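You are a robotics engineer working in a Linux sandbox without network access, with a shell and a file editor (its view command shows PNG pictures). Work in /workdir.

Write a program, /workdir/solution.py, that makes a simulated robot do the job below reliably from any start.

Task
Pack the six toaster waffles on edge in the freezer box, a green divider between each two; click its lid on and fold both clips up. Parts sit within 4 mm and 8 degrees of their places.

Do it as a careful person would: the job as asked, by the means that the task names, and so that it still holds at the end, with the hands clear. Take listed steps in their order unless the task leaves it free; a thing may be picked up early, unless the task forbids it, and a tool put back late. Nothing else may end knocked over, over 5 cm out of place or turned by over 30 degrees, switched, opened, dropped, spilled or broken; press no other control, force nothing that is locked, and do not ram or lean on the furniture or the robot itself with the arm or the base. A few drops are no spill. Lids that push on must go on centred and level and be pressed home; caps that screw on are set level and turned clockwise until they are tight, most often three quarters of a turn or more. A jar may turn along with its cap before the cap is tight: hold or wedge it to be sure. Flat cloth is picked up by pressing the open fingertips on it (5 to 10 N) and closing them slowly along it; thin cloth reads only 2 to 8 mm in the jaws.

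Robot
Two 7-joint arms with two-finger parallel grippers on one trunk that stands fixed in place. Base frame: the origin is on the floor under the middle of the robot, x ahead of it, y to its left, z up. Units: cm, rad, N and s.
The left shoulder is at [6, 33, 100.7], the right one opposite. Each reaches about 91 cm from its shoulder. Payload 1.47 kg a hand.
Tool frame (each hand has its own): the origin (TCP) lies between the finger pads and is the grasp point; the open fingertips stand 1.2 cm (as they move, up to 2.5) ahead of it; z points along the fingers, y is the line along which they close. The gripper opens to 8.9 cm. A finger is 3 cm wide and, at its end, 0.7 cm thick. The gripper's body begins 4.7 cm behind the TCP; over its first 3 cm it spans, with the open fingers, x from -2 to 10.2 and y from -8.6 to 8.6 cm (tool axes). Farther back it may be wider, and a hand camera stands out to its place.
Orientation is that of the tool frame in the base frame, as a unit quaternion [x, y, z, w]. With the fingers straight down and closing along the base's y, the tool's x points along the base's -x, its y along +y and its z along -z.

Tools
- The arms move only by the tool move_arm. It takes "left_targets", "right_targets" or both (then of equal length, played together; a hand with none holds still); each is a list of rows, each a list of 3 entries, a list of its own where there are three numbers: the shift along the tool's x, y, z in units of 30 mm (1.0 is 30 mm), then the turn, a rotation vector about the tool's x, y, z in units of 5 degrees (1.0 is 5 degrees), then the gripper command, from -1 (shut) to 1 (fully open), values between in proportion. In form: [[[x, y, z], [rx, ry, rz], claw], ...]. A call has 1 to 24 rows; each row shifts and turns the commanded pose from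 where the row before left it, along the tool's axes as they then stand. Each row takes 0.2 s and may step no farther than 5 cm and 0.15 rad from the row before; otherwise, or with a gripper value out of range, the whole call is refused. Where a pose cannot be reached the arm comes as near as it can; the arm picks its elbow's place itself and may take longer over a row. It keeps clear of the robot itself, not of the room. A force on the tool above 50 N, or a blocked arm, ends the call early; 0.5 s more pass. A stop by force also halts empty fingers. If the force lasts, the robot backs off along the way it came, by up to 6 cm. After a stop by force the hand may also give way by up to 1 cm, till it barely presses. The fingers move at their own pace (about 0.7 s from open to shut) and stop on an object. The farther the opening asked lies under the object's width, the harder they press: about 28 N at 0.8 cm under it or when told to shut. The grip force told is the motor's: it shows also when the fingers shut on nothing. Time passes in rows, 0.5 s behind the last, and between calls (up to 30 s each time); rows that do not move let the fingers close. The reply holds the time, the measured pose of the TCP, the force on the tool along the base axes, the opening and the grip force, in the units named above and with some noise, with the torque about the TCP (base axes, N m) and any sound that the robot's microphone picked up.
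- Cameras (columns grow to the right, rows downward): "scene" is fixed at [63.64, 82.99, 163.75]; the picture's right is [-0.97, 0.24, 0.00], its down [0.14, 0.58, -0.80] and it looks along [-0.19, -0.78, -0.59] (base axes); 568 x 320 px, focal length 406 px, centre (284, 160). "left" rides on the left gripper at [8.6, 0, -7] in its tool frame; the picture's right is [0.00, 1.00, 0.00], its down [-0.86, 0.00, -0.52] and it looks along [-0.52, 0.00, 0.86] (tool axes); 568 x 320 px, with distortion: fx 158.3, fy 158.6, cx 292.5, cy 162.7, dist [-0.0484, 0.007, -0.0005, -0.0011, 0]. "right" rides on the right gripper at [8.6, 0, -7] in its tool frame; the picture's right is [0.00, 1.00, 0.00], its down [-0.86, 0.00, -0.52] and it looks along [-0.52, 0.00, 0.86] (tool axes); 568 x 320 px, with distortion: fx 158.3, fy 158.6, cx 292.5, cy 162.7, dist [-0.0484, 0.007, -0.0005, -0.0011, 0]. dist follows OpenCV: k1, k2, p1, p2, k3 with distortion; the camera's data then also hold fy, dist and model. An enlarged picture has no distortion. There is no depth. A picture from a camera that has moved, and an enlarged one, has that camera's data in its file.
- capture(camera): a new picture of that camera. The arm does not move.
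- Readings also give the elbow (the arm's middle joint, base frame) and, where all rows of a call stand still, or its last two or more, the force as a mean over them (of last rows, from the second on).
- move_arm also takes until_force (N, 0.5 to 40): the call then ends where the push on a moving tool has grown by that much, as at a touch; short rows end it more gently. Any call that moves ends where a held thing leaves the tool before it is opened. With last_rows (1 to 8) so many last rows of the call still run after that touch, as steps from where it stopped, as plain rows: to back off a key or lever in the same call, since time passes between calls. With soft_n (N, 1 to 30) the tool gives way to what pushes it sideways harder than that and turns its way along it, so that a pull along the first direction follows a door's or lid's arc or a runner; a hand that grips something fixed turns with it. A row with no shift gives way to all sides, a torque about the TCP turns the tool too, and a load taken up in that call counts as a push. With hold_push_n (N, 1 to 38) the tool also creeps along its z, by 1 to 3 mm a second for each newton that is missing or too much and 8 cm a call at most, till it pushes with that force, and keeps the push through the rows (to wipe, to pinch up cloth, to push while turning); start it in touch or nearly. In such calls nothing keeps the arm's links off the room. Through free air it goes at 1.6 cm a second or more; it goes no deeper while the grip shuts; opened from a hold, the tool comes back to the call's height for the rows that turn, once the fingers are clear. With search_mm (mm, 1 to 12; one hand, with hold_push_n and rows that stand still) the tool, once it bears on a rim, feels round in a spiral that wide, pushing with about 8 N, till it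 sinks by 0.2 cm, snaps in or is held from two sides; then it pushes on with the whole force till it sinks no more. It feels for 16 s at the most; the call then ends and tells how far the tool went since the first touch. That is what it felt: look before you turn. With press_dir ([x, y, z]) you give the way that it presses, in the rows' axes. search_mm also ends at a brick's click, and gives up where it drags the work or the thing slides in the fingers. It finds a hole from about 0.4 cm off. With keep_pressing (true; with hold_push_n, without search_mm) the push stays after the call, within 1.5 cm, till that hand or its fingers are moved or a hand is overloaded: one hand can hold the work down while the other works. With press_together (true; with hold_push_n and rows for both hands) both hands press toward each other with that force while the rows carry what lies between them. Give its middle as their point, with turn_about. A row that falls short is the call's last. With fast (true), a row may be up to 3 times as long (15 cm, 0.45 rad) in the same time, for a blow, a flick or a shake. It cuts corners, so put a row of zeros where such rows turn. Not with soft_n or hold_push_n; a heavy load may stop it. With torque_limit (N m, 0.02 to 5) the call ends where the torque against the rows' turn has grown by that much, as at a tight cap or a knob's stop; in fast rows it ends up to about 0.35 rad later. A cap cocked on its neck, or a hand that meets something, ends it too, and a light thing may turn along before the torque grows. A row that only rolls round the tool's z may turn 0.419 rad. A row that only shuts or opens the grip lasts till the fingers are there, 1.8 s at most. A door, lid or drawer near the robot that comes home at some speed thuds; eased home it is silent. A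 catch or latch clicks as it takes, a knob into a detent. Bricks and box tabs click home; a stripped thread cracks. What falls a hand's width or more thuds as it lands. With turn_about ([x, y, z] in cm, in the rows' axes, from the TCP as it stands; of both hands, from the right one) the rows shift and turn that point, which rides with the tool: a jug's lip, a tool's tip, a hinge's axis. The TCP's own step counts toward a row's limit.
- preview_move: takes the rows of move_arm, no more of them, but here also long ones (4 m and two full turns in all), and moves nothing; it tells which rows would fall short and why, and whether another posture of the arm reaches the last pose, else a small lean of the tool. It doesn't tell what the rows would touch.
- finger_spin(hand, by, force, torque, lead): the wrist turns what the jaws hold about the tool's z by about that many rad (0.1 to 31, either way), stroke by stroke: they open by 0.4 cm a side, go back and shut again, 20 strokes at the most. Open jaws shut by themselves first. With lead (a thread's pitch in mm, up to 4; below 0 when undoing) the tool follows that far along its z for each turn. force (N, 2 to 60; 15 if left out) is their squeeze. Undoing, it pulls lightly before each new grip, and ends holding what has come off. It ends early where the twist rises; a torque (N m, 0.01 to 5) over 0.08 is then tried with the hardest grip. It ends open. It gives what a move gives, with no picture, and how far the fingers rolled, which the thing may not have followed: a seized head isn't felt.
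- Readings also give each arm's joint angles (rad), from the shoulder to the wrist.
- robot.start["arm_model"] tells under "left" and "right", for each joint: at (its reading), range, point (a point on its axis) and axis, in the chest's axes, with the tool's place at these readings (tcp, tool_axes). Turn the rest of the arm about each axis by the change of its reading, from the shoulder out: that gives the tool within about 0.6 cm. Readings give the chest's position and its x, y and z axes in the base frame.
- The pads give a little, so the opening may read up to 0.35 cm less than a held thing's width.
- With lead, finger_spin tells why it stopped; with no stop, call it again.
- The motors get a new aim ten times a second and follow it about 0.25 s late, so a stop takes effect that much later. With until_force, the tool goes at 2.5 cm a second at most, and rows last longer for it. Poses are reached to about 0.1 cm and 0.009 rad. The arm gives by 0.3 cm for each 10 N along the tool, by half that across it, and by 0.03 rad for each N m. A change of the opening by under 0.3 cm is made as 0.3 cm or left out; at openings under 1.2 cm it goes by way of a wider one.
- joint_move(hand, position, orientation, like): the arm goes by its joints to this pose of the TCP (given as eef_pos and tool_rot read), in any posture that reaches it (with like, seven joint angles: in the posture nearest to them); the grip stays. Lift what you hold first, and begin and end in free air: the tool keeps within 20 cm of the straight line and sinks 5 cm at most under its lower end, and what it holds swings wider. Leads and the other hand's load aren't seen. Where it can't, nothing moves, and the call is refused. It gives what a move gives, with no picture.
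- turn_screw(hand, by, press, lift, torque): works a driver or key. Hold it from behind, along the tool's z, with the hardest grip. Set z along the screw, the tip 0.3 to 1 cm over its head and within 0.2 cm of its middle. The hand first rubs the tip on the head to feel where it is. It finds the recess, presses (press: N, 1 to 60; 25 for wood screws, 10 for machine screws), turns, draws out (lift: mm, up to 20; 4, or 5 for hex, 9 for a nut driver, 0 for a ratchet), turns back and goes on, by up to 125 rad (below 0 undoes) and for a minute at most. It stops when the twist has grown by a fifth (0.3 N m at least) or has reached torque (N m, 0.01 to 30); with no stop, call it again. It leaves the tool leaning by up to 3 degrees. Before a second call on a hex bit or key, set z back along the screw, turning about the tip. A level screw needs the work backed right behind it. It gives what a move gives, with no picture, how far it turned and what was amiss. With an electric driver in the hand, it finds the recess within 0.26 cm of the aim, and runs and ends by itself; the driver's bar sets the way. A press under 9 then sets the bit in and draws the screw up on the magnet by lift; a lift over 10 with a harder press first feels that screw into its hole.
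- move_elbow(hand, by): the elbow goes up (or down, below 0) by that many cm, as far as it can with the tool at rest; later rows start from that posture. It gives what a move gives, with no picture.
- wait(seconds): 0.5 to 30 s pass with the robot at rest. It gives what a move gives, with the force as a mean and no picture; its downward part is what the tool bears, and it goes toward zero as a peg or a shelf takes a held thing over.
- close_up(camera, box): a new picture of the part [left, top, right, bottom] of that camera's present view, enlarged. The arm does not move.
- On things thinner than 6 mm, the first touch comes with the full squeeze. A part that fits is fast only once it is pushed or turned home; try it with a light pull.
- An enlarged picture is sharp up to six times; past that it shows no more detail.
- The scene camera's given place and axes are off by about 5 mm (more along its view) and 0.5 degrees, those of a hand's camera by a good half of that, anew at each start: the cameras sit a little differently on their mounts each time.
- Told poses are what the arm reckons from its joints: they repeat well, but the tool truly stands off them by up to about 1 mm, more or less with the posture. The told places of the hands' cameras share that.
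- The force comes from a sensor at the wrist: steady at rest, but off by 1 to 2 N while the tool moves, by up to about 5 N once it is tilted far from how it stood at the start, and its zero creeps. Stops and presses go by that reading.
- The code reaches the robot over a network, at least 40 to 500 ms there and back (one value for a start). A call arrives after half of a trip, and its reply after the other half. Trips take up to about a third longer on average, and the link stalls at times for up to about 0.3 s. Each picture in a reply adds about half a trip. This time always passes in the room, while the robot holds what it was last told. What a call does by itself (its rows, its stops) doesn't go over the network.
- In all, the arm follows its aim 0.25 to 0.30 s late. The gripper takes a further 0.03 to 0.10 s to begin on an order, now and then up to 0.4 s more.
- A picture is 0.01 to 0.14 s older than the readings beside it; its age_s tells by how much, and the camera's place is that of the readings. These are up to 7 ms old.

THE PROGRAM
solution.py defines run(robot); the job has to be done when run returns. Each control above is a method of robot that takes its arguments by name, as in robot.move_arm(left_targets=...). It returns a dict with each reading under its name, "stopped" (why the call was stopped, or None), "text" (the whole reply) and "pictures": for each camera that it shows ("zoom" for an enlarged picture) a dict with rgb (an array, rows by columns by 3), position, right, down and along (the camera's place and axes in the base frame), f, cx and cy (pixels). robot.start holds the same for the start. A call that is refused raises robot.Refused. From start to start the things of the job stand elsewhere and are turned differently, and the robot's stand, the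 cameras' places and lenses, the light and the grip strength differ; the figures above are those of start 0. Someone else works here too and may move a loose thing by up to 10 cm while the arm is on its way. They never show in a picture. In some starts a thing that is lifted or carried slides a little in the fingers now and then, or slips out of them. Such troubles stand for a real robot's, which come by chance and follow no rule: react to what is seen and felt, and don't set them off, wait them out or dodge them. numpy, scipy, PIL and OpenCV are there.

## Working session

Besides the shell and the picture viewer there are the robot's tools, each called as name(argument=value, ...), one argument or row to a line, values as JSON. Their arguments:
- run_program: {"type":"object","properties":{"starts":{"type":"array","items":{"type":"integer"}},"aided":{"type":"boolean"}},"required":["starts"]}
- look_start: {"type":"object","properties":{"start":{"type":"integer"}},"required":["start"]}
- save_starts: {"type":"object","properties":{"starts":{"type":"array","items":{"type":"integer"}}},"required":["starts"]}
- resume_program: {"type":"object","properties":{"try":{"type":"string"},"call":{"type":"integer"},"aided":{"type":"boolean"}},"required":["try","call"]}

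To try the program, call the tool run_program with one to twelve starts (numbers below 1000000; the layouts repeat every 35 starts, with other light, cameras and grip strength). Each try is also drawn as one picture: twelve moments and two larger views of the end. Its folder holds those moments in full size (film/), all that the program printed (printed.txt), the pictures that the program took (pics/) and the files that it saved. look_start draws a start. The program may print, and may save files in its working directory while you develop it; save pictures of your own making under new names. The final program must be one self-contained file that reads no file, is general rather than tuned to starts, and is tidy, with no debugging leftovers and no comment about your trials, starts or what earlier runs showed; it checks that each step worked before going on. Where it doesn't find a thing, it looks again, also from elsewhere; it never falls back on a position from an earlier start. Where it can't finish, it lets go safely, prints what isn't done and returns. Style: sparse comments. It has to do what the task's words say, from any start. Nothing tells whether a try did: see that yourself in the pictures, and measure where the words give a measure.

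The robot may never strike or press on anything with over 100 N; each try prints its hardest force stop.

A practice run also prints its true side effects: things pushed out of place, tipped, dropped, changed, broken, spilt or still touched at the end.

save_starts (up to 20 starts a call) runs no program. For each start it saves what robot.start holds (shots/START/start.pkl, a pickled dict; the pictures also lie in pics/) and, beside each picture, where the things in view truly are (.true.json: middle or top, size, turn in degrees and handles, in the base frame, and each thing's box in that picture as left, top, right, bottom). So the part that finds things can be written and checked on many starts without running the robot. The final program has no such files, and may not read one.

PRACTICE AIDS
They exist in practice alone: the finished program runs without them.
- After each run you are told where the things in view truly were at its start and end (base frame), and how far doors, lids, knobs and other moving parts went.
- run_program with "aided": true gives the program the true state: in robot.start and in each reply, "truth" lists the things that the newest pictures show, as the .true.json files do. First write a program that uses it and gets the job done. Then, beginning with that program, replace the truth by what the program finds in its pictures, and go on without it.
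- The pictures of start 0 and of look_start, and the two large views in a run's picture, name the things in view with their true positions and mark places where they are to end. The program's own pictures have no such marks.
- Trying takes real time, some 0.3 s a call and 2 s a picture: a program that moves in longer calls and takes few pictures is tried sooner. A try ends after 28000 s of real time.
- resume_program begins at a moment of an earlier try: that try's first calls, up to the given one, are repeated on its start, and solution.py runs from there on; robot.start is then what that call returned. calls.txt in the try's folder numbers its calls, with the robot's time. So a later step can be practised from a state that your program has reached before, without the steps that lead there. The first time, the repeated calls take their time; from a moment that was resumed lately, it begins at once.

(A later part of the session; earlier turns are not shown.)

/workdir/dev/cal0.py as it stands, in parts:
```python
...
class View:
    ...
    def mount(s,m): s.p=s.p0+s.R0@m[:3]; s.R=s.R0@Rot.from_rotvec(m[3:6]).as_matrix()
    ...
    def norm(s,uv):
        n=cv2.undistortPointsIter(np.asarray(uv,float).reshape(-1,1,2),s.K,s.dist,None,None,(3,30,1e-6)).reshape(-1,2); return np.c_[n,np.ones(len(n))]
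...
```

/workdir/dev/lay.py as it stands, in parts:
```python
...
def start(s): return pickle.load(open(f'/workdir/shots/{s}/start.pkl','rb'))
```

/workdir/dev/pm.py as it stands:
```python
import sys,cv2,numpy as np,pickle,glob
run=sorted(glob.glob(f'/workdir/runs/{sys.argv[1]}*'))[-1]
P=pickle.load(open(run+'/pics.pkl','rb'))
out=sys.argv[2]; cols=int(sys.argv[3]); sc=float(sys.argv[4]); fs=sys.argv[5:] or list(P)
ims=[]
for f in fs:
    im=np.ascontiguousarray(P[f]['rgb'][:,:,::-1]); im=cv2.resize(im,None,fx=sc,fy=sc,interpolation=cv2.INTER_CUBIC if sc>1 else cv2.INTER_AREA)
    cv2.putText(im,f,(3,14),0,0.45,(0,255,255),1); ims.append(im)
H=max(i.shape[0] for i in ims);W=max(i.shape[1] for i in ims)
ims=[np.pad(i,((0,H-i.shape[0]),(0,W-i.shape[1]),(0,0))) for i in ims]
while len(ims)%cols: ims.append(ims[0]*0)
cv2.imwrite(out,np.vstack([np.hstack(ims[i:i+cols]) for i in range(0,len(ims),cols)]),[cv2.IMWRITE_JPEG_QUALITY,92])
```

resume_program(
  try="008_start4",
  call=206,
  aided=true,
)

```text
start 4: the program ran to its end; ended at 380 s after 47 calls; force stops 0; side effects: freeze waffle broken; picture: runs/009_start4/film.png
truly, at the start (base frame, cm): freezer box middle [57.7, -21.5, 94.3], turned -47.0 degrees; divider middle [41.4, -19.8, 95.3], turned -32.0 degrees; divider middle [43.3, -16.7, 95.3], turned -32.0 degrees; divider middle [45.2, -13.6, 95.3], turned -32.0 degrees; divider middle [47.1, -10.6, 95.3], turned -32.0 degrees; divider middle [49.0, -7.5, 95.3], turned -32.0 degrees; toaster waffle middle [29.0, -10.0, 96.7], turned -45.0 degrees; toaster waffle middle [31.6, -7.3, 96.7], turned -45.0 degrees; toaster waffle middle [34.2, -4.7, 96.7], turned -45.0 degrees; toaster waffle middle [36.9, -2.1, 96.7], turned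 -45.0 degrees; toaster waffle middle [39.5, 0.5, 96.7], turned -45.0 degrees; toaster waffle middle [42.1, 3.1, 96.7], turned -45.0 degrees; freezer box lid middle [68.3, -36.2, 94.5], turned -59.0 degrees; toast rack middle [35.5, -3.4, 93.2], turned -45.0 degrees; divider holder middle [45.2, -13.6, 92.4], turned -32.0 degrees; left box clip middle [52.4, -15.7, 95.9], turned to 90.0 degrees (shut 0.0, open 90.0)
truly, at the end (base frame, cm): freezer box middle [57.8, -21.6, 94.3], turned -49.0 degrees; freezer box lid middle [57.8, -21.6, 100.7], turned -49.0 degrees; divider holder middle [45.2, -13.6, 92.4], turned -32.0 degrees; left box clip middle [53.8, -16.9, 97.4], turned to -0.0 degrees (shut 0.0, open 90.0); toast rack middle [35.5, -3.4, 93.2], turned -45.0 degrees; right box clip middle [61.9, -26.2, 97.4], turned to -0.0 degrees (shut 0.0, open 90.0); batter ladle middle [64.9, -7.9, 94.0], turned -45.0 degrees; batter bowl middle [52.8, 13.0, 95.5], turned -135.0 degrees; paper towel middle [73.9, 0.9, 91.0], its own corners [[67.4, 15.4, 91.0], [58.3, 3.5, 91.0], [80.5, -13.6, 91.0], [89.6, -1.7, 91.0]], 100% lying open; waffle plate middle [90.7, -22.5, 92.2], turned -135.0 degrees
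truly, parts that move: left box clip turns from 0 (shut) to 90 (open) degrees: 90 at the start, -0 to 90 on the way, -0 at the end; right box clip turns from 0 (shut) to 90 (open) degrees: 90 at the start, -0 to 90 on the way, -0 at the end; bowl cupboard drawer slides from 0 (shut) to 455 (open) mm: 0 at the start, 0 to 0 on the way, 0 at the end
  0.36 -0.2 ] [-6.98 -0.01 98.2 ] [-0.74 -0.81 -0.1 ] []
[ 6.6  -0.11 97.56] [ 4.39  1.55 -0.7 ] [-7.   -0.02 98.2 ] [-1.73 -0.86  0.  ] []
[ 6.55 -0.13 97.56] [ 5.54  1.04 -0.8 ] [-7.02 -0.01 98.21] [-2.38 -0.54 -0.1 ] []
[ 6.5  -0.15 97.53] [ 6.25  1.07 -0.9 ] [-7.03 -0.01 98.21] [-2.94 -0.7   0.1 ] []
[ 6.42 -0.19 97.56] [ 6.79  1.52 -0.6 ] [-7.05  0.   98.18] [-4.   -0.83  0.1 ] []
[ 6.4  -0.2  97.56] [ 7.31  1.19 -0.7 ] [-7.05  0.   98.18] [-4.77 -0.93 -0.1 ] []
[ 6.33 -0.26 97.56] [ 8.15  1.38 -0.8 ] [-7.09  0.01 98.19] [-5.99 -0.64  0.2 ] []
[ 6.3  -0.26 97.56] [ 9.01  0.99 -0.7 ] [-7.1   0.01 98.19] [-6.2  -0.58  0.4 ] []
[ 6.25 -0.29 97.55] [ 9.88  0.75 -0.7 ] [-7.14  0.01 98.22] [-7.18 -0.9   0.5 ] []
[ 6.24 -0.29 97.55] [ 9.79  1.1  -0.9 ] [-7.14  0.01 98.22] [-7.48 -0.49  0.3 ] []
[ 6.18 -0.32 97.57] [10.53  0.43 -0.7 ] [-7.16  0.01 98.22] [-8.32 -0.68  0.6 ] []
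[ 6.13 -0.33 97.62] [11.27  1.1  -0.7 ] [-7.19  0.01 98.22] [-9.38 -0.65  0.6 ] []
[ 6.13 -0.34 97.6 ] [11.91  1.2  -0.9 ] [-7.2   0.02 98.22] [-9.59 -0.74  0.7 ] []
[ 5.98 -0.35 97.58] [11.17  0.39 -0.7 ] [-7.23  0.03 98.2 ] [-9.67 -0.53  0.9 ] []
[ 5.86 -0.34 97.6 ] [11.99  0.99 -0.6 ] [-7.24  0.03 98.2 ] [-9.96 -0.54  0.9 ] []
[ 5.81 -0.35 97.6 ] [13.3   1.69 -0.6 ] [-7.25  0.03 98.2 ] [-10.8   -0.72   0.9 ] ['heard: click']
[ 5.82 -0.37 97.61] [13.71  0.5  -1.  ] [-7.26  0.03 98.2 ] [-10.8   -0.72   1.2 ] []
[ 5.77 -0.42 97.6 ] [14.82  0.98 -0.5 ] [-7.29  0.04 98.2 ] [-11.65  -0.62   1.2 ] []
[ 5.76 -0.42 97.61] [15.78  0.11 -0.4 ] [-7.29  0.04 98.2 ] [-12.3   -0.44   1.3 ] []
[ 5.69 -0.44 97.59] [16.47  0.42 -0.8 ] [-7.32  0.02 98.21] [-13.22  -0.41   1.4 ] []
[ 5.66 -0.46 97.6 ] [16.88  0.87 -0.6 ] [-7.34  0.03 98.22] [-13.78  -0.44   1.3 ] []
[ 5.45 -0.38 97.62] [15.98  0.47 -0.7 ] [-7.31  0.02 98.24] [-13.01  -0.33   1.5 ] ['heard: click']
go [ 64.56 -31.03  99.87] err [-0.43  1.16 -0.19] [ 0.01 -1.29 -0.61] F [ 0.8  0.6 -0.9] o 0.0 21.4 t 374.5 
go [ 46.09  -8.54 103.4 ] err [ 0.25 -0.32 -0.07] [-0.    0.16 -0.12] F [-0.5 -0.6  0. ] o 0.0 23.0 t 376.2 
   T [('eezer box', [57.8, -21.6, 94.3], -49.0, 0, ''), ('r box lid', [57.8, -21.6, 100.7], -49.0, 0, ''), (' box clip', [61.9, -26.2, 97.4], None, None, -0.0), (' box clip', [53.8, -16.9, 97.4], None, None, -0.0)]
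go [ 64.13 -29.87 109.68] err [ 0.02 -0.12  0.01] [-0.01  0.02  0.1 ] F [ 1.2  0.5 -0.7] o 0.0 20.3 t 378.1 
go [ 55.61 -19.04 112.  ] err [ 0.02  0.01 -0.01] [ 0.38 -0.16  0.12] F [-0.9  0.3 -0.8] o 8.87 0.0 t 379.9
```

```bash
cd /workdir; head -14 runs/009_start4/printed.txt | cut -c1-250; python3 dev/pm.py 009 v/a.jpg 3 1 a c d e f g
```

```text
go [ 50.91 -13.87 109.45] err [-0.03  0.   -0.15] [-0.05 -0.1  -0.01] F [-0.7 -0.2 -1.1] o 0.0 20.6 t 314.9 
[ 0.31  0.28 -0.91]
go [ 65.27 -31.2  108.72] err [-0.01 -0.02  0.12] [-0.02  0.18 -0.12] F [ 0.4  0.5 -0.9] o 0.0 20.9 t 316.9 
go [ 65.   -30.91  97.22] err [ 0.07  0.09 -0.05] [-0.11 -0.25  0.08] F [ 0.8  0.5 -0.1] o 0.0 21.1 t 322.2 
go [ 63.21 -28.94  99.72] err [-0.05 -0.01  0.04] [-0.02  0.18 -0.12] F [ 0.9  0.5 -0.9] o 0.0 20.8 t 324.9 
   T [('eezer box', [58.2, -21.9, 94.3], -48.0, 0, ''), ('r box lid', [58.2, -21.9, 100.7], -48.0, 0, ''), (' box clip', [62.6, -26.8, 97.4], None, None, 12.7), (' box clip', [53.9, -17.1, 97.4], None, None, 9.7)]
go [ 48.29 -11.   103.18] err [0.04 0.09 0.07] [ 0.04 -0.31 -0.15] F [-0.3  0.3 -0.3] o 0.0 22.5 t 333.6 
[ 0.61  0.07  0.34  2.21  0.94 -0.14 -0.88]
go [ 51.66 -14.7   98.38] err [ 0.02 -0.12  0.01] [-0.01  0.48  0.32] F [-0.9 -0.5  0.2] o 0.0 22.6 t 334.7 
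[ 6.87 -0.09 97.54] [ 0.11  0.71 -0.4 ] [-6.97 -0.01 98.22] [ 0.17 -0.7   0.1 ] []
[ 6.74 -0.04 97.53] [ 0.96  0.61 -0.6 ] [-6.97 -0.02 98.2 ] [ 0.05 -0.99  0.  ] []
[ 6.71 -0.05 97.55] [ 2.41  1.46 -0.3 ] [-6.96 -0.01 98.2 ] [-0.18 -0.65  0.1 ] []
[ 6.62 -0.1  97.55] [ 3.25  1.64 -0.2 ] [-6.98 -0.01 98.2 ] [-0.53 -0.87  0.1 ] []
[ 6.6  -0.11 97.54] [ 3.03  0.36 -0.2 ] [-6.98 -0.01 98.2 ] [-0.74 -0.81 -0.1 ] []
```

View /workdir/v/a.jpg

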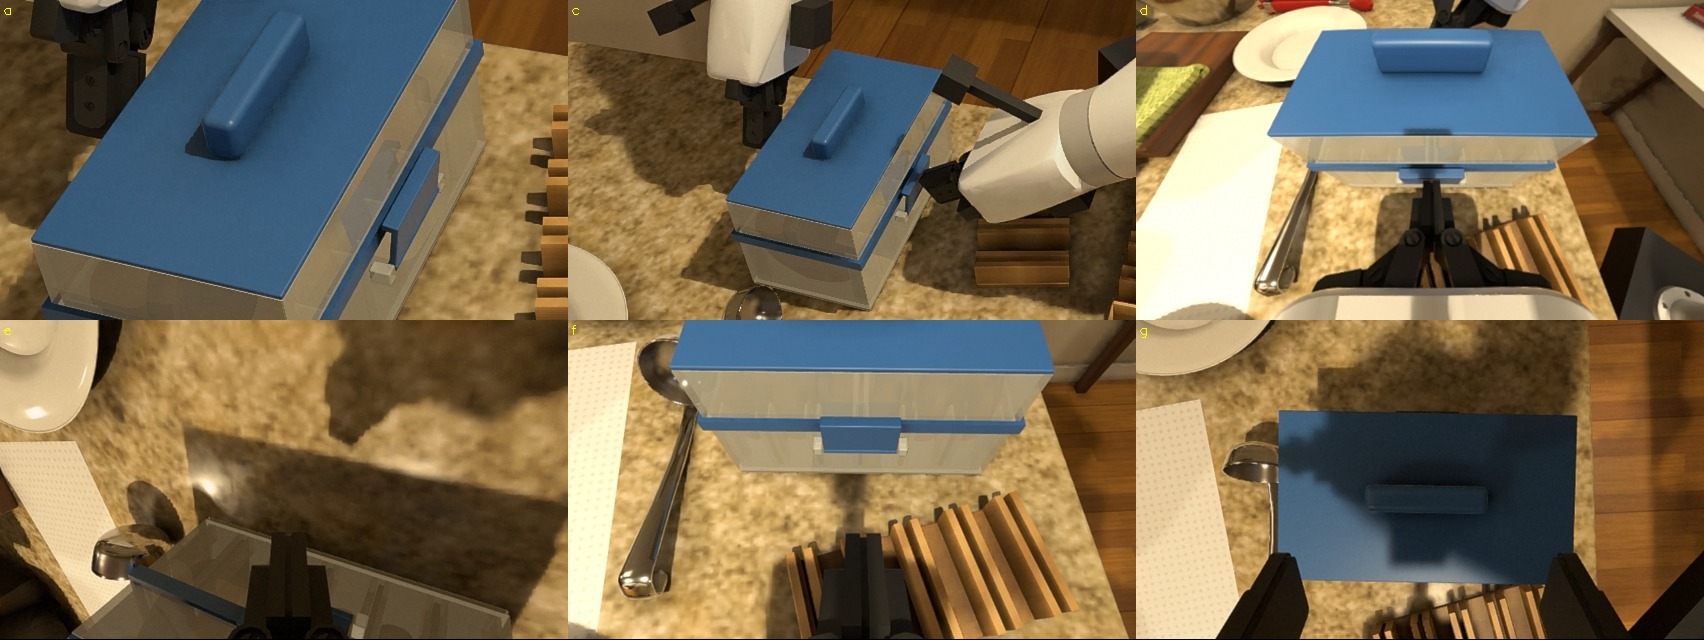

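```bash
cd /workdir; df -h . | tail -1; mkdir -p src; cat > src/10_head.py <<'E'
"""Pack six waffles and five dividers in the freezer box, click its lid on and shut both clips."""
import itertools

import cv2
import numpy as np
from scipy.ndimage import gaussian_filter1d
from scipy.optimize import least_squares
from scipy.spatial.transform import Rotation

# Sizes in cm. A thing's x runs across the box or rack, its y along it.
COUNTER = 91.0
BOX_X, BOX_Y, BOX_H, WALL, FLOOR, PITCH = 5.5, 9.6, 6.6, 0.3, 0.4, 3.1
HINGE_X, HINGE_H, CLIP_LEN, CLIP_Y = 6.25, 4.8, 2.65, 2.4
LID_H, LID_SEAT, HANDLE_H, HANDLE_X, HANDLE_Y = 5.0, 6.25, 2.1, 0.8, 3.5
ARM_LENGTH, WRIST_BACK, WRIST_SIDE = 64.88, 24.68, 7.6
CAMERA_AT, CAMERA_AXIS = np.array([8.6, 0, -7.0]), np.array([-0.52, 0, 0.855])
FULL_OPEN, FINGER_HALF = 8.9, 1.5
UP = np.array([0, 0, 1.0])
rad = np.radians


class Stuck(Exception):
    pass


def turn(vector):
    return Rotation.from_rotvec(vector).as_matrix()


def turn_vector(matrix):
    return Rotation.from_matrix(matrix).as_rotvec()


def wrap(angle, period=2 * np.pi):
    return (angle + period / 2) % period - period / 2


def bearing(vector):
    return np.arctan2(vector[1], vector[0])


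class Pose:
    def __init__(self, p=(0, 0, 0), r=None):
        self.p = np.array(p, float)
        self.r = np.eye(3) if r is None else r

    def __call__(self, points):
        return np.asarray(points, float) @ self.r.T + self.p

    def __mul__(self, other):
        return Pose(self(other.p), self.r @ other.r)

    def __add__(self, shift):
        return Pose(self.p + shift, self.r)

    def inverse(self):
        return Pose(-self.p @ self.r, self.r.T)

    def at_height(self, z):
        return Pose([self.p[0], self.p[1], z], self.r)

    def facing(self, heading):
        """The same symmetric thing, with its x as near to the heading as can be."""
        return self if np.cos(self.yaw - heading) >= 0 else self * HALF_TURN

    @property
    def yaw(self):
        return bearing(self.r[:, 0])


HALF_TURN = Pose(r=turn(np.pi * UP))


def level(p, yaw):
    return Pose(p, turn(yaw * UP))


def hand_frame(heading, lean=0.0, roll=0.0):
    """Fingers down, camera toward the heading; lean swings the tips that way, roll to its left."""
    return turn(heading * UP) @ turn([np.pi + roll, 0, 0]) @ turn([0, lean, 0])


def hand_heading(r):
    return np.arctan2(r[1, 0] + r[0, 1], r[0, 0] - r[1, 1])


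def tips_ahead(opening):
    return np.interp(opening, [0, 2, 4, 6, 7, FULL_OPEN], [2.47, 2.42, 2.27, 1.97, 1.75, 1.2])
E
cat > src/20_view.py <<'E'


class View:
    """A picture and its camera, corrected by the camera's error on its mount."""

    def __init__(self, picture, mount=None):
        self.rgb = np.ascontiguousarray(picture["rgb"], np.uint8)
        self.lens = np.array([[picture["f"], 0, picture["cx"] - 0.5],
                              [0, picture.get("fy", picture["f"]), picture["cy"] - 0.5], [0, 0, 1]])
        self.dist = np.array(picture.get("dist", np.zeros(5)), float)
        axes = np.column_stack([picture["right"], picture["down"], picture["along"]])
        self.told = Pose(picture["position"], Rotation.from_matrix(axes).as_matrix())
        self.pose = self.told * (mount or Pose())

    def project(self, points):
        c = (np.asarray(points, float) - self.pose.p) @ self.pose.r
        depth = np.maximum(c[..., 2], 1e-2)
        x, y = c[..., 0] / depth, c[..., 1] / depth
        k1, k2, p1, p2, k3 = self.dist
        rr = np.minimum(x * x + y * y, 8)
        gain = 1 + rr * (k1 + rr * (k2 + rr * k3)) + 2 * np.clip(p1 * y + p2 * x, -0.1, 0.1)
        x, y = x * gain + p2 * rr, y * gain + p1 * rr
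        return np.stack([self.lens[0, 0] * x + self.lens[0, 2], self.lens[1, 1] * y + self.lens[1, 2]], -1)

    def rays(self, pixels):
        flat = cv2.undistortPointsIter(np.asarray(pixels, float).reshape(-1, 1, 2), self.lens, self.dist,
                                       None, None, (3, 30, 1e-6)).reshape(-1, 2)
        return np.column_stack([flat, np.ones(len(flat))]) @ self.pose.r.T

    def on_plane(self, pixels, z):
        rays = self.rays(pixels)
        return self.pose.p + rays * ((z - self.pose.p[2]) / np.minimum(rays[:, 2:], -1e-3))
E
cat > src/50_arm.py <<'E'


class Arm:
    def __init__(self, robot, side, readings):
        self.robot, self.side, self.readings = robot, side, readings
        model = robot.start["arm_model"][side]
        self.shoulder = np.add(readings["chest position"], model["point"][0])
        self.wrist_sign = -np.sign(np.dot(model["axis"][6], model["tool_axes"][2]))
        self.aim, self.jaw = self.pose, FULL_OPEN
        self.mount = None
        self.heard = []

    def read(self, name):
        return np.array(self.readings[f"{self.side}_{name}"], float)

    @property
    def pose(self):
        return Pose(self.read("eef_pos"), Rotation.from_quat(self.read("tool_rot")).as_matrix())

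    def slack(self, *poses):
        """How much farther the arm could stretch at the worst of these poses."""
        spans = []
        for pose in poses:
            wrist = (pose([0, 0, -WRIST_BACK]) - self.shoulder) @ pose.r
            spans.append(np.hypot(wrist[2], np.hypot(*wrist[:2]) - WRIST_SIDE))
        return ARM_LENGTH - max(spans)

    def between(self, start, goal, step):
        """Poses from start to goal, turning the way that the wrist joint has room for."""
        swing = wrap(hand_heading(goal.r) - hand_heading(start.r))
        if abs(swing) > 0.5:
            wrist = (self.wrist_sign * self.read("joint angles")[6]
                     + wrap(hand_heading(start.r) - hand_heading(self.aim.r))
                     - wrap(bearing(goal.p - self.shoulder) - bearing(self.aim.p - self.shoulder)))
            swing = wrap(wrist + swing) - wrist
        rest = turn_vector((turn(swing * UP) @ start.r).T @ goal.r)
        count = int(max(np.linalg.norm(goal.p - start.p) / step, (abs(swing) + np.linalg.norm(rest)) / 0.145)) + 1
        return [Pose(start.p + t * (goal.p - start.p), turn(t * swing * UP) @ start.r @ turn(t * rest))
                for t in np.arange(1, count + 1) / count]

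    def rows(self, poses):
        claw = float(np.clip(2 * self.jaw / FULL_OPEN - 1, -1, 1))
        steps = [a.inverse() * b for a, b in zip([self.aim] + poses, poses)]
        return [[(s.p / 3).tolist(), (turn_vector(s.r) / rad(5)).tolist(), claw] for s in steps]

    def send(self, poses, pressing=False, **options):
        reply = self.robot.move_arm(**{self.side + "_targets": self.rows(poses)}, **options)
        self.readings.update(reply)
        self.heard += [word for word in ("snap", "click", "thud") for _ in range(str(reply.get("heard")).count(word))]
        miss = poses[-1].inverse() * self.pose
        twist = turn_vector(miss.r)
        short = not pressing and (np.linalg.norm(miss.p) > 0.4 or np.linalg.norm(twist) > 0.03)
        if reply["stopped"] or short:
            self.aim = self.pose
        elif pressing:
            self.aim = poses[-1]
        else:
            self.aim = poses[-1] * Pose(0.3 * miss.p, turn(0.3 * twist))
        return reply["stopped"] or ("fell short" if short else None)

    def move(self, *goals, jaw=None, step=4.0, **options):
        """Go through the goals. Returns None, or why the hand did not get there."""
        if jaw is not None:
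            self.jaw = jaw
        poses = []
        for goal in goals:
            poses += self.between(poses[-1] if poses else self.aim, goal, step)
        for k in range(0, len(poses), 24):
            trouble = self.send(poses[k:k + 24], **options)
            if trouble:
                return trouble
        return None

    def grip(self, width):
        self.jaw = width
        self.send([self.aim] * 2, pressing=True)
        return float(self.read("opening"))

    def look(self, points=None):
        """A new picture, enlarged round these points if some are given."""
        if points is None:
            return View(self.robot.capture(camera=self.side)["pictures"][self.side], self.mount)
        wide = View(self.robot.start["pictures"][self.side])
        wide.pose = self.pose * Pose(CAMERA_AT, np.column_stack([[0, 1, 0], np.cross(CAMERA_AXIS, [0, 1, 0]), CAMERA_AXIS]))
        return zoom(self.robot, self.side, wide, points, self.mount)


def zoom(robot, camera, wide, points, mount=None):
    pixels = wide.project(points).reshape(-1, 2)
    size = np.array(wide.rgb.shape[1::-1])
    low = np.clip(pixels.min(0), 0, size - 40)
    high = np.clip(pixels.max(0), low + 40, size)
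    reply = robot.close_up(camera=camera, box=[int(v) for v in (*low, *high)])
    return View(reply["pictures"]["zoom"], mount)
E
cat > dev/spy.py <<'E'


import pickle, time
np.set_printoptions(precision=2, suppress=True, linewidth=200)
class Spy:
    """Logs every call to log.txt and log.pkl."""
    def __init__(s, robot):
        s.r = robot; s.start = robot.start; s.Refused = robot.Refused; s.log = []; s.n = 0; s.npic = 0
        s.truth = robot.start.get('truth'); s.f = open('log.txt', 'w'); s.last = robot.start
    def note(s, *a, **data):
        s.f.write('# ' + ' '.join(str(x) for x in a) + '\n'); s.f.flush()
        if data: s.log.append(dict(note=a[0], pic=s.npic-1, truth=s.truth, **data))
    def close(s):
        pickle.dump(s.log, open('log.pkl', 'wb')); s.f.close()
    def __getattr__(s, name):
        def call(**kw):
            rep = getattr(s.r, name)(**kw); s.n += 1
            if rep.get('pictures'):
                s.truth = rep.get('truth'); s.npic += 1
                s.f.write(f"{s.n} {name} {kw} pic {s.npic-1}\n")
            elif 'time_s' in rep:
                s.last = rep
                for h in ('left', 'right'):
                    if h+'_targets' in kw or kw.get('hand') == h:
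                        s.f.write(f"{s.n} t{rep['time_s']} {name[:5]} {h[0]} n{len(kw.get(h+'_targets',[]))} p{rep[h+'_eef_pos']} F{rep[h+'_force']} o{rep[h+'_opening']}/{rep[h+'_grip_force']} q{np.round(rep[h+'_joint angles'],1).tolist()} {rep.get('heard') or ''} {'STOP '+rep['stopped'][8:110] if rep['stopped'] else ''}\n")
            else: s.f.write(f"{s.n} {name} {rep['text'][:300]}\n")
            s.log.append(dict(call=name, n=s.n, pic=s.npic-1 if rep.get('pictures') else None, kw={k: v for k, v in kw.items() if 'targets' not in k}, rep={k: v for k, v in rep.items() if k not in ('pictures', 'text')}))
            return rep
        return call
E
cat > dev/aided1.py <<'E'

def block(x, y, z0, z1): return np.array(list(itertools.product((-x, x), (-y, y), (z0, z1))))
def run(robot):
    robot = Spy(robot)
    try: work(robot)
    except Stuck as e: print('STUCK', e)
    finally: robot.close()
def work(robot):
    rd = dict(robot.start); arms = [Arm(robot, s, rd) for s in ('left', 'right')]
    def true(name, near=None):
        L = [t for t in robot.truth if t['name'] == name]
        if near is not None: L.sort(key=lambda t: np.linalg.norm(np.array(t['centre'])[:2]-near[:2]))
        return [level(t['centre'], rad(t['yaw'])) for t in L]
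    def go(a, *g, **k):
        t = a.move(*g, **k)
        if t and 'force on the tool changed' not in t: print('!!', robot.n, a.side, t[:150], g[-1].p, a.pose.p, a.read('joint angles'))
        return t
    def look(a, what, pts=None, **kw):
        a.look(pts); robot.note(what, side=a.side, p=a.pose.p, r=a.pose.r, opening=float(a.read('opening')), **kw)
    box = true('freezer box')[0].at_height(COUNTER); lid = true('freezer box lid')[0]
    src = {n: true(n) for n in ('divider', 'toaster waffle')}
    main, other = sorted(arms, key=lambda a: np.linalg.norm(a.shoulder-lid.p))
    def park(a):
        s = np.sign(a.shoulder[1]); g = Pose(a.shoulder+[27, 12*s, 20], hand_frame(0))
        go(a, a.aim.at_height(max(a.aim.p[2], 108))+(a.shoulder-a.aim.p)*[.1,.1,0], Pose(g.p, a.aim.r) if abs(wrap(hand_heading(a.aim.r))) < 0 else g)
    def rise(a, z=107.5):
        return a.aim.at_height(max(z, a.aim.p[2]))
    def calib(a):
        c = np.mean([d.p for d in src['divider']], 0); c[2] = 95; d = c-a.shoulder; r = bearing(d); c[:2] = a.shoulder[:2]+d[:2]/np.hypot(*d[:2])*min(np.hypot(*d[:2])+3,50)
        for yaw, lean in ((75, 25), (0, 0), (0, 50), (-75, 25)):
            R = hand_frame(r+rad(yaw), rad(lean))
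            go(a, Pose(c-R@(CAMERA_AT+(24 if lean<40 else 27)*CAMERA_AXIS), R), jaw=FULL_OPEN); look(a, 'calib')
        a.mount = Pose()
    park(other); calib(main); cur = [main]
    def use(a):
        if a is not cur[0]:
            park(cur[0]); cur[0] = a
            if a.mount is None: calib(a)
    def seebox(a, tag):
        nonlocal box
        look(a, tag, box(block(9.2, 10, 4, 7)), box=(box.p, box.yaw)); n = true('freezer box')
        if not n: look(a, 'wide'); n = true('freezer box')
        n = n[0].at_height(COUNTER).facing(box.yaw); d = np.linalg.norm(n.p-box.p)
        if d > 0.5: print('MOVED box', robot.n, box.p, n.p, np.degrees(n.yaw-box.yaw))
        box = n; return d
    for name, cnt, half, jaw, squeeze in (('divider', 5, 3.7, 1.8, 0), ('toaster waffle', 6, 4.95, 2.7, 1.4)):
        ys = sorted((PITCH*(k-(cnt-1)/2) for k in range(cnt)), key=lambda y: -np.linalg.norm(box([0, y, 0])-main.shoulder))
        left = sorted(src[name], key=lambda p: -np.linalg.norm(p.p-main.shoulder))
        for y in ys:
            high = (99.6 if cnt == 5 else 101.9)+half
            def slot(a): return (box*Pose([0, y, FLOOR+half])).facing(bearing(box.p-a.shoulder))
            def hold(lean):
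                R = hand_frame(0, lean); d = 2.6 if cnt == 5 else 2.1-1.25*np.sin(lean)
                return Pose(np.array([0.9*np.sin(lean), 0, half-d])-2.45*R[:, 2], R)
            for a, lean in [(a, rad(l)) for a in (main, other) for l in (15, 25, 35, 45)]:
                if a.slack(slot(a).at_height(high)*hold(lean)) > 1: break
            else: raise Stuck('reach')
            use(a); H = hold(lean); it = left.pop(0).facing(bearing(box.p-np.mean([p.p for p in src['toaster waffle']],0)))
            robot.note('item', name, y, a.side, np.degrees(lean))
            for k in range(3):
                go(a, rise(a), (it*H).at_height(107.5), it*H+4.5*UP, jaw=jaw)
                look(a, 'pick '+name, it(block(6, 5, -half, half)), item=(it.p, it.yaw)); n = true(name, it.p)
                if n and np.linalg.norm(n[0].p-it.p) < 0.6: it = n[0].facing(it.yaw); break
                go(a, rise(a, 112)); look(a, 'wide'); n = [p for p in true(name) if np.any(abs(box.inverse()(p.p)[:2]) > [5, 9])]
                print('MOVED', name, robot.n, it.p, [p.p for p in n]); left = sorted(n, key=lambda p: -np.linalg.norm(p.p-main.shoulder)); it = left.pop(0).facing(it.yaw)
            if go(a, it*H+3.2*UP, it*H, until_force=4): print('pick blocked', name, robot.n, a.pose.p-(it*H).p)
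            a.grip(squeeze); H = it.inverse()*a.pose
            if go(a, it*H+3*UP, it.at_height(high+0.4)*H, slot(a).at_height(high)*H, slot(a).at_height(98.4+half+(cnt-5)*0.9)*H):
                robot.wait(seconds=1); look(a, 'dropped'); print([(t['centre'], t['yaw'], t['tilt']) for t in robot.truth if t['name'] == name]); a.grip(3); continue
            seebox(a, 'place '+name)
            e = a.pose*H.inverse(); n = [t for t in robot.truth if t['name'] == name]; n.sort(key=lambda t: np.linalg.norm(t['centre']-e.p))
            d = e.inverse()(n[0]['centre'])
            if np.linalg.norm(d) > 0.25: print('SLID', name, robot.n, d, n[0]['tilt'], n[0]['foot_top_z']); H = Pose(-d*[1,0,1])*H
            go(a, slot(a)*H+(6.7 if cnt == 5 else 7.9)*UP)
            t = go(a, slot(a)*H+0.1*UP, until_force=4, step=1); gap = (a.pose.p-(slot(a)*H).p)[2]
            if gap > 0.5: print('place blocked', name, robot.n, gap)
            a.grip(1.5 if cnt == 5 else 2.1); go(a, a.aim+3.5*UP)
    use(main); a = main
    go(a, Pose(box.p+[-4,0,16], hand_frame(bearing(box.p-a.shoulder)-0.5, rad(30))), jaw=FULL_OPEN); seebox(a, 'full')
    for t in robot.truth:
        if t['name'] in src:
            d = box.inverse()(t['centre']); w = t['name'] != 'divider'
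            if abs(d[0]) > .35 or abs(wrap(d[1]-w*PITCH/2, PITCH)) > .3 or abs(d[2]-4.1-1.25*w) > .2: print('OFF', t['name'], d, t['tilt'])
    for k in range(3):
        opts = []
        for lean in (10, 20, 30, 40, 50, 60):
            for q in range(4):
                R = hand_frame(q*np.pi/2, rad(lean)); w = 1.6 if q % 2 else 7.0
                H = Pose(turn(q*np.pi/2*UP)@[-1.5*max(0, 1-lean/45), 0, LID_H+0.25]-R@[-1.5, 0, tips_ahead(w)], R)
                l = lid.at_height(COUNTER)
                for b in (box, box*HALF_TURN):
                    s = min(a.slack(l*H+3*UP), a.slack(b*H+11*UP))
                    if s > 1: opts.append((lean+(0 if q % 2 else 25)+10*abs(wrap(hand_heading((b*H).r)-bearing(b.p-a.shoulder)))+10*abs(wrap(hand_heading((l*H).r)-bearing(l.p-a.shoulder))), lean, w, H, b.yaw))
        if not opts: raise Stuck('lid reach')
        _, lean, w, H, by = min(opts, key=lambda o: o[0]); robot.note('lid', lean, w)
        def within(p):
            while a.slack(p) < 1: p = p+(a.shoulder-p.p)*[.01, .01, 0]
            return p
        go(a, within((l*H).at_height(108)), within(l*H+5*UP), l*H+3*UP, jaw=4 if w < 2 else FULL_OPEN)
        look(a, 'pick lid'); n = true('freezer box lid')[0].facing(lid.yaw); d = np.linalg.norm(n.p-lid.p); lid = n
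        if d < 0.6: break
        print('MOVED lid', robot.n, d)
    l = lid.at_height(COUNTER); box = box.facing(by)
    if go(a, l*H, until_force=4): print('lid pick blocked', a.pose.p-(l*H).p)
    o = a.grip(w-1.2); H = l.inverse()*a.pose; robot.note('lid grip', o)
    if go(a, l*H+3*UP, within(l*H+11.2*UP), box*H+11*UP): look(a, 'dropped'); raise Stuck('lid')
    look(a, 'held lid'); e = a.pose*H.inverse(); d = e.inverse()(true('freezer box lid')[0].p)-[0, 0, 3.55]
    if np.linalg.norm(d) > 0.25: print('SLID lid', d, [t for t in robot.truth if t['name'] == 'freezer box lid']); H = Pose(-d)*H
    n = true('freezer box')
    if n and np.linalg.norm(n[0].p[:2]-box.p[:2]) > .5: print('MOVED box under lid'); box = n[0].at_height(COUNTER).facing(by); go(a, box*H+11*UP)
    go(a, box*H+5.7*UP, until_force=5, step=1); print('lid', lean, w, 'rests at %.2f' % (a.pose.p-(box*H).p)[2], end=' ')
    for k in range(14):
        a.send([a.aim+(-0.2)*UP, a.aim+(-0.4)*UP], pressing=True)
        if 'snap' in a.heard or a.read('force')[2] > 40: break
    print(a.heard, a.read('force'), '%.2f' % (a.pose.p-(box*H).p)[2])
    a.move(a.aim+(0.4*k+.4)*UP, pressing=True); a.grip(4 if w < 2 else FULL_OPEN); go(a, a.aim+3*UP); look(a, 'lid on'); box = true('freezer box lid')[0].at_height(COUNTER)
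    def pusher(a, side, leans):
        best = []
        for out, inward in leans:
            for roll in (0, 15, -15, 25, -25, 35, -35, 45, -45):
                R = hand_frame(np.pi, rad(out), rad(roll)) if inward else hand_frame(0, -rad(out), rad(roll))
                T = Pose(-R@[1.5 if inward else -1.5, 0, 2.45], R)
                s = a.slack(side*Pose([10, 0, 8])*T)
                best.append((abs(roll)+out*.5+60*max(0, 2-s)+25*abs(wrap(hand_heading((side*T).r)-bearing(side.p-a.shoulder))), T, out, inward, roll, s))
        b = min(best, key=lambda o: o[0]); robot.note('pusher', a.side, b[2:]); return b[1], b[3]
    mine, theirs = min(((box, box*HALF_TURN), (box*HALF_TURN, box)), key=lambda s: np.linalg.norm(s[0]([7, 0, 0])-main.shoulder)+np.linalg.norm(s[1]([7, 0, 0])-other.shoulder))
    for side in (theirs, mine):
        T, inward = pusher(a, side, ((0, 0), (25, 1)))
        at = lambda x, z: side*Pose([x, 0, z])*T
        go(a, within(rise(a, 109)), within(at(10, 15)), within(at(10, 12)), at(10, 8), jaw=0); look(a, 'clip')
        if go(a, at(9.7, 4.3), until_force=4): print('clip approach blocked', robot.n)
        r = 2.3 if inward else 2.45
        go(a, *[at(HINGE_X+r*np.cos(t), 4.3+2.55*np.sin(t)) for t in rad([0, 0, 10, 20, 30, 40, 50, 60, 68, 75])])
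        if side is theirs: go(a, at(9, 8), within(at(10, 12)), within(at(10, 15))); look(a, 'folded')
    b = other; T2, _ = pusher(b, theirs, ((0, 0), (25, 1), (35, 1), (45, 1), (55, 1)))
    a, b = b, a
    go(a, within(theirs*Pose([12, 0, 18])*T2), theirs*Pose([10, 0, 7.1])*T2, jaw=0); look(a, 'helper')
    go(a, theirs*Pose([7.0, 0, 7.1])*T2); a, b = b, a
    for k in range(16):
        for m, s in ((a, mine), (b, theirs)):
            if (a.heard+b.heard).count('click') < 2: m.send([m.aim+(-0.2)*s.r[:, 0]], pressing=True)
        f = a.read('force')@mine.r[:, 0]
        if (a.heard+b.heard).count('click') >= 2 or f > 36: break
    print('clips', a.heard, b.heard, 'F %.1f' % f, k)
    go(b, b.aim+3*theirs.r[:, 0]+0.2*k*theirs.r[:, 0]); go(a, a.aim+(2+.2*k)*mine.r[:, 0]); look(b, 'shut'); park(b)
    go(a, within(rise(a, 109)), Pose(box.p+[-6, 0, 20], hand_frame(bearing(box.p-a.shoulder), rad(30))), jaw=FULL_OPEN); look(a, 'end'); park(a)
E
cat src/10_head.py src/20_view.py src/50_arm.py dev/spy.py dev/aided1.py > solution.py
```

```text
/dev/vda        252G  1.6G   80G   2% /
```

run_program(
  starts=[3,12,32],
  aided=true,
)

```text
start 3: the program ran to its end; ended at 244 s after 164 calls; force stops 0; side effects: none; picture: runs/010_start3/film.png
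truly, at the start (base frame, cm): freezer box middle [65.8, -12.8, 94.3], turned 142.0 degrees; divider middle [48.4, -8.2, 95.3], turned -47.0 degrees; divider middle [51.0, -5.7, 95.3], turned -47.0 degrees; divider middle [53.6, -3.3, 95.3], turned -47.0 degrees; divider middle [56.3, -0.8, 95.3], turned -47.0 degrees; divider middle [58.9, 1.6, 95.3], turned -47.0 degrees; toaster waffle middle [39.1, 3.7, 96.7], turned -54.0 degrees; toaster waffle middle [42.1, 5.8, 96.7], turned -54.0 degrees; toaster waffle middle [45.1, 8.0, 96.7], turned -54.0 degrees; toaster waffle middle [48.1, 10.2, 96.7], turned -54.0 degrees; toaster waffle middle [51.1, 12.3, 96.7], turned -54.0 degrees; toaster waffle middle [54.1, 14.5, 96.7], turned -54.0 degrees; freezer box lid middle [89.7, -33.8, 94.5], turned 22.0 degrees; toast rack middle [46.6, 9.1, 93.2], turned -54.0 degrees; divider holder middle [53.6, -3.3, 92.4], turned -47.0 degrees; right box clip middle [59.6, -7.9, 95.9], turned to 90.0 degrees (shut 0.0, open 90.0)
truly, at the end (base frame, cm): freezer box middle [65.1, -12.5, 94.3], turned 143.0 degrees; divider middle [61.3, -17.5, 95.1], turned -37.0 degrees; divider middle [63.2, -15.0, 95.1], turned -37.0 degrees; divider middle [65.1, -12.5, 95.1], turned -37.0 degrees; divider middle [67.0, -10.1, 95.1], turned -37.0 degrees; divider middle [68.9, -7.6, 95.1], turned -37.0 degrees; toaster waffle middle [60.5, -18.7, 96.3], turned -37.0 degrees; toaster waffle middle [62.1, -16.3, 96.3], turned -37.0 degrees; toaster waffle middle [64.1, -13.9, 96.3], turned -37.0 degrees; toaster waffle middle [48.0, 10.2, 96.7], turned -54.0 degrees; toaster waffle middle [51.1, 12.3, 96.8], turned -54.0 degrees; toaster waffle middle [54.1, 14.5, 96.8], turned -54.0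 degrees; freezer box lid middle [65.1, -12.5, 100.7], turned -37.0 degrees
truly, parts that move: right box clip turns from 0 (shut) to 90 (open) degrees: 90 at the start, 0 to 90 on the way, 0 at the end; left box clip turns from 0 (shut) to 90 (open) degrees: 90 at the start, -0 to 90 on the way, -0 at the end
!! 60 right fell short [ 53.58  15.22 106.77] [ 55.06   8.76 107.43] [ 0.92  0.97  0.02  0.36 -0.57  1.9   1.64]
!! 62 right fell short [ 53.58  15.22 102.27] [ 55.08   8.83 107.31] [ 0.92  0.95  0.02  0.39 -0.58  1.89  1.65]
pick blocked toaster waffle 62 [ 1.5  -6.39  5.04]
!! 64 right fell short [ 73.08 -11.87 114.86] [ 54.99   8.75 107.58] [ 0.92  0.93 -0.01  0.42 -0.56  1.88  1.66]
[([39.1, 3.7, 96.7], -54.0, 90), ([42.1, 5.8, 96.7], -54.0, 90), ([45.1, 8.0, 96.7], -54.0, 90), ([48.1, 10.2, 96.7], -54.0, 90), ([51.1, 12.3, 96.7], -54.0, 90), ([54.1, 14.5, 96.7], -54.0, 90)]
!! 68 right fell short [ 50.71  12.83 106.8 ] [ 54.2    9.34 107.49] [ 0.93  0.95 -0.01  0.39 -0.53  1.9   1.67]
!! 70 right fell short [ 50.71  12.83 102.3 ] [ 51.82  11.42 106.02] [ 0.96  0.95 -0.04  0.39 -0.44  1.91  1.74]
pick blocked toaster waffle 70 [ 1.11 -1.41  3.72]
!! 72 right fell short [ 69.57  -9.76 113.57] [ 51.64  11.42 106.23] [ 0.96  0.95 -0.04  0.39 -0.44  1.91  1.74]
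[([39.1, 3.7, 96.7], -54.0, 90), ([42.1, 5.8, 96.7], -54.0, 90), ([45.1, 8.0, 96.7], -54.0, 90), ([48.1, 10.2, 96.7], -54.0, 90), ([51.1, 12.3, 96.7], -54.0, 90), ([54.1, 14.5, 96.7], -54.0, 90)]
!! 76 right fell short [ 47.86  10.52 106.74] [ 51.61  11.34 106.49] [ 0.96  0.94 -0.03  0.39 -0.45  1.91  1.74]
!! 80 right fell short [ 66.4  -11.35 109.81] [ 47.78  10.56 112.16] [ 0.92  0.83  0.    0.36 -0.28  2.01  1.76]
[([39.1, 3.7, 96.7], -54.0, 90), ([42.1, 5.8, 96.7], -54.0, 90), ([45.1, 8.0, 96.7], -54.0, 90), ([48.0, 10.2, 106.6], -54.0, 90), ([51.1, 12.3, 96.7], -54.0, 90), ([54.1, 14.5, 96.7], -54.0, 90)]
OFF toaster waffle [28.19 -7.17  5.7 ] 90
OFF toaster waffle [ 27.04 -10.73   5.8 ] 90
OFF toaster waffle [ 26.03 -14.31   5.8 ] 90
SLID lid [-0.14  0.15 -0.24] [{'name': 'freezer box lid', 'centre': [65.8, -12.8, 105.5], 'size': [11.6, 19.8, 7.1], 'yaw': -38.0, 'tilt': 1, 'foot_top_z': [101.9, 109.2]}]
lid 50 7.0 rests at 6.17 ['snap'] [-2.6  0.6 23.5] 5.65
clips ['snap', 'click'] ['click'] F 16.0 6

start 12: the program ran to its end; ended at 393 s after 202 calls; force stops 1, the hardest at 57 N; side effects: freeze waffle broken; picture: runs/010_start12/film.png
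truly, at the start (base frame, cm): freezer box middle [67.1, -13.6, 94.3], turned -59.0 degrees; divider middle [50.4, -4.0, 95.3], turned -57.0 degrees; divider middle [53.5, -2.0, 95.3], turned -57.0 degrees; divider middle [56.5, -0.1, 95.3], turned -57.0 degrees; divider middle [59.5, 1.9, 95.3], turned -57.0 degrees; divider middle [62.5, 3.8, 95.3], turned -57.0 degrees; toaster waffle middle [39.3, 2.3, 96.7], turned -49.0 degrees; toaster waffle middle [42.0, 4.8, 96.7], turned -49.0 degrees; toaster waffle middle [44.8, 7.2, 96.7], turned -49.0 degrees; toaster waffle middle [47.6, 9.7, 96.7], turned -49.0 degrees; toaster waffle middle [50.4, 12.1, 96.7], turned -49.0 degrees; toaster waffle middle [53.2, 14.5, 96.7], turned -49.0 degrees; freezer box lid middle [84.7, -30.9, 94.5], turned -112.0 degrees; toast rack middle [46.2, 8.4, 93.2], turned -49.0 degrees; divider holder middle [56.5, -0.1, 92.4], turned -57.0 degrees; batter bowl middle [63.4, 23.6, 95.5], turned -135.0 degrees
truly, at the end (base frame, cm): freezer box middle [70.7, -23.7, 94.3], turned -82.0 degrees; divider middle [64.5, -24.6, 95.1], turned -82.0 degrees; divider middle [67.7, -24.1, 95.1], turned -82.0 degrees; divider middle [70.7, -23.7, 95.1], turned -82.0 degrees; divider middle [73.7, -23.2, 95.1], turned -82.0 degrees; divider middle [76.8, -22.7, 95.1], turned -82.0 degrees; toaster waffle middle [63.0, -24.7, 96.3], turned -82.0 degrees; toaster waffle middle [66.1, -24.5, 96.3], turned -82.0 degrees; toaster waffle middle [44.9, 7.2, 96.7], turned -49.0 degrees; toaster waffle middle [72.2, -23.4, 96.3], turned -82.0 degrees; toaster waffle middle [75.4, -22.9, 96.3], turned -81.0 degrees; toaster waffle middle [78.3, -22.5, 96.3], turned -82.0 degrees; freezer box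 lid middle [70.7, -23.7, 100.7], turned -82.0 degrees
truly, parts that move: left box clip turns from 0 (shut) to 90 (open) degrees: 90 at the start, 11.6 to 90 on the way, 11.6 at the end; right box clip turns from 0 (shut) to 90 (open) degrees: 90 at the start, 90 to 90 on the way, 90 at the end
SLID toaster waffle 107 [ 0.    3.23 -7.93] 90 [91.4, 101.3]
!! 108 right fell short [ 65.43 -13.87 117.8 ] [ 65.38 -13.84 115.97] [ 0.41  0.82  0.44  0.35 -0.81  1.96  1.41]
OFF toaster waffle [-29.26  -8.32   5.7 ] 90
lid 30 1.6 rests at 6.28 ['snap'] [-11.   -5.7  26.9] 6.07
!! 157 right fell short [ 72.58 -23.78 101.37] [ 63.29  -8.58 108.75] [ 0.31  0.9   0.41  0.34 -0.3   1.97 -0.93]
clip approach blocked 159
!! 160 right stopped in row 12 (right hand): the force on the tool passed its limit at 57 N (the readings are from after the stop); the commanded pose is now the m [ 70.97 -21.11 100.13] [ 70.56 -18.45 104.46] [0.07 0.52 0.13 1.19 0.12 1.24 0.71]
clips ['snap'] [] F 2.4 15
!! 197 right fell short [ 71.49 -19.99 104.46] [ 71.38 -19.48 104.44] [0.06 0.55 0.13 1.15 0.12 1.26 0.69]
!! 200 right fell short [ 61.2 -13.6 111. ] [ 61.24 -13.89 110.71] [ 0.13 -0.03  0.21  1.87 -0.03  0.77  0.05]

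start 32: the program ran to its end; ended at 312 s after 189 calls; force stops 0; side effects: none; picture: runs/010_start32/film.png
truly, at the start (base frame, cm): freezer box middle [65.0, 25.7, 94.3], turned -3.0 degrees; divider middle [52.3, 18.1, 95.3], turned 15.0 degrees; divider middle [51.3, 21.6, 95.3], turned 15.0 degrees; divider middle [50.4, 25.1, 95.3], turned 15.0 degrees; divider middle [49.4, 28.5, 95.3], turned 15.0 degrees; divider middle [48.5, 32.0, 95.3], turned 15.0 degrees; toaster waffle middle [37.2, 17.9, 96.8], turned 3.0 degrees; toaster waffle middle [37.0, 21.6, 96.8], turned 3.0 degrees; toaster waffle middle [36.9, 25.3, 96.8], turned 3.0 degrees; toaster waffle middle [36.7, 29.0, 96.7], turned 2.0 degrees; toaster waffle middle [36.7, 32.6, 96.8], turned 3.0 degrees; toaster waffle middle [36.3, 36.3, 96.8], turned 3.0 degrees; freezer box lid middle [85.5, 28.9, 94.5], turned -179.0 degrees; toast rack middle [36.8, 27.1, 93.2], turned 3.0 degrees; divider holder middle [50.4, 25.1, 92.4], turned 15.0 degrees; batter bowl middle [38.2, 51.5, 95.5], turned -90.0 degrees
truly, at the end (base frame, cm): freezer box middle [68.1, 25.6, 94.3], turned -3.0 degrees; divider middle [67.7, 19.4, 95.1], turned -3.0 degrees; divider middle [67.8, 22.5, 95.1], turned -3.0 degrees; divider middle [68.0, 25.5, 95.1], turned -3.0 degrees; divider middle [68.3, 31.8, 95.1], turned -3.0 degrees; divider middle [68.2, 28.8, 95.1], turned -3.0 degrees; toaster waffle middle [67.6, 17.9, 96.4], turned -3.0 degrees; toaster waffle middle [67.8, 21.1, 96.4], turned -3.0 degrees; toaster waffle middle [68.0, 24.1, 96.4], turned -3.0 degrees; toaster waffle middle [68.5, 33.3, 96.4], turned -3.0 degrees; toaster waffle middle [68.0, 27.1, 96.4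], turned -3.0 degrees; toaster waffle middle [68.2, 30.3, 96.4], turned -3.0 degrees; freezer box lid middle [68.1, 25.6, 100.7], turned 177.0 degrees; batter bowl middle [38.2, 51.5, 95.5], turned -90.0 degrees; toast rack middle [36.8, 27.1, 93.2], turned 3.0 degrees; divider holder middle [50.4, 25.0, 92.4], turned 15.0 degrees
truly, parts that move: left box clip turns from 0 (shut) to 90 (open) degrees: 90 at the start, 8.8 to 90 on the way, 9.6 at the end; right box clip turns from 0 (shut) to 90 (open) degrees: 90 at the start, 90 to 90 on the way, 90 at the end
SLID toaster waffle 106 [ 0.04 -0.08 -0.26] 90 [97.9, 110.4]
lid 30 7.0 rests at 6.24 ['snap'] [-7.3  0.8 17.2] 6.08
!! 138 left fell short [ 76.56  26.5  101.01] [ 72.77  26.94 103.67] [-0.07  1.04 -0.35  0.37  0.92  1.85 -0.11]
!! 140 left fell short [76.26 26.52 97.31] [ 73.32  26.93 102.38] [-0.07  1.05 -0.31  0.4   0.88  1.82 -0.12]
clip approach blocked 140
!! 141 left fell short [73.45 26.66 99.77] [74.94 26.57 98.21] [-0.09  1.13 -0.19  0.38  0.79  1.74 -0.13]
!! 142 left fell short [ 69.81  27.12 108.01] [74.82 26.56 98.31] [-0.09  1.12 -0.17  0.38  0.76  1.74 -0.12]
!! 144 left fell short [ 52.62  26.35 100.59] [ 52.81  26.35 100.17] [ 0.27 -0.29 -0.11  2.4  -0.14  0.61  0.2 ]
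!! 148 right fell short [76.39 23.37 99.83] [ 66.91  15.1  109.35] [ 0.57  1.04 -0.44  0.39  1.08  1.39  0.45]
!! 150 right fell short [73.4  23.53 99.83] [ 67.13  15.15 108.95] [ 0.56  1.06 -0.41  0.35  1.06  1.38  0.47]
clips ['snap'] [] F 2.2 15
!! 183 right fell short [ 69.93  15.   108.95] [ 67.3   15.01 108.83] [ 0.54  1.06 -0.32  0.36  0.97  1.36  0.47]
```

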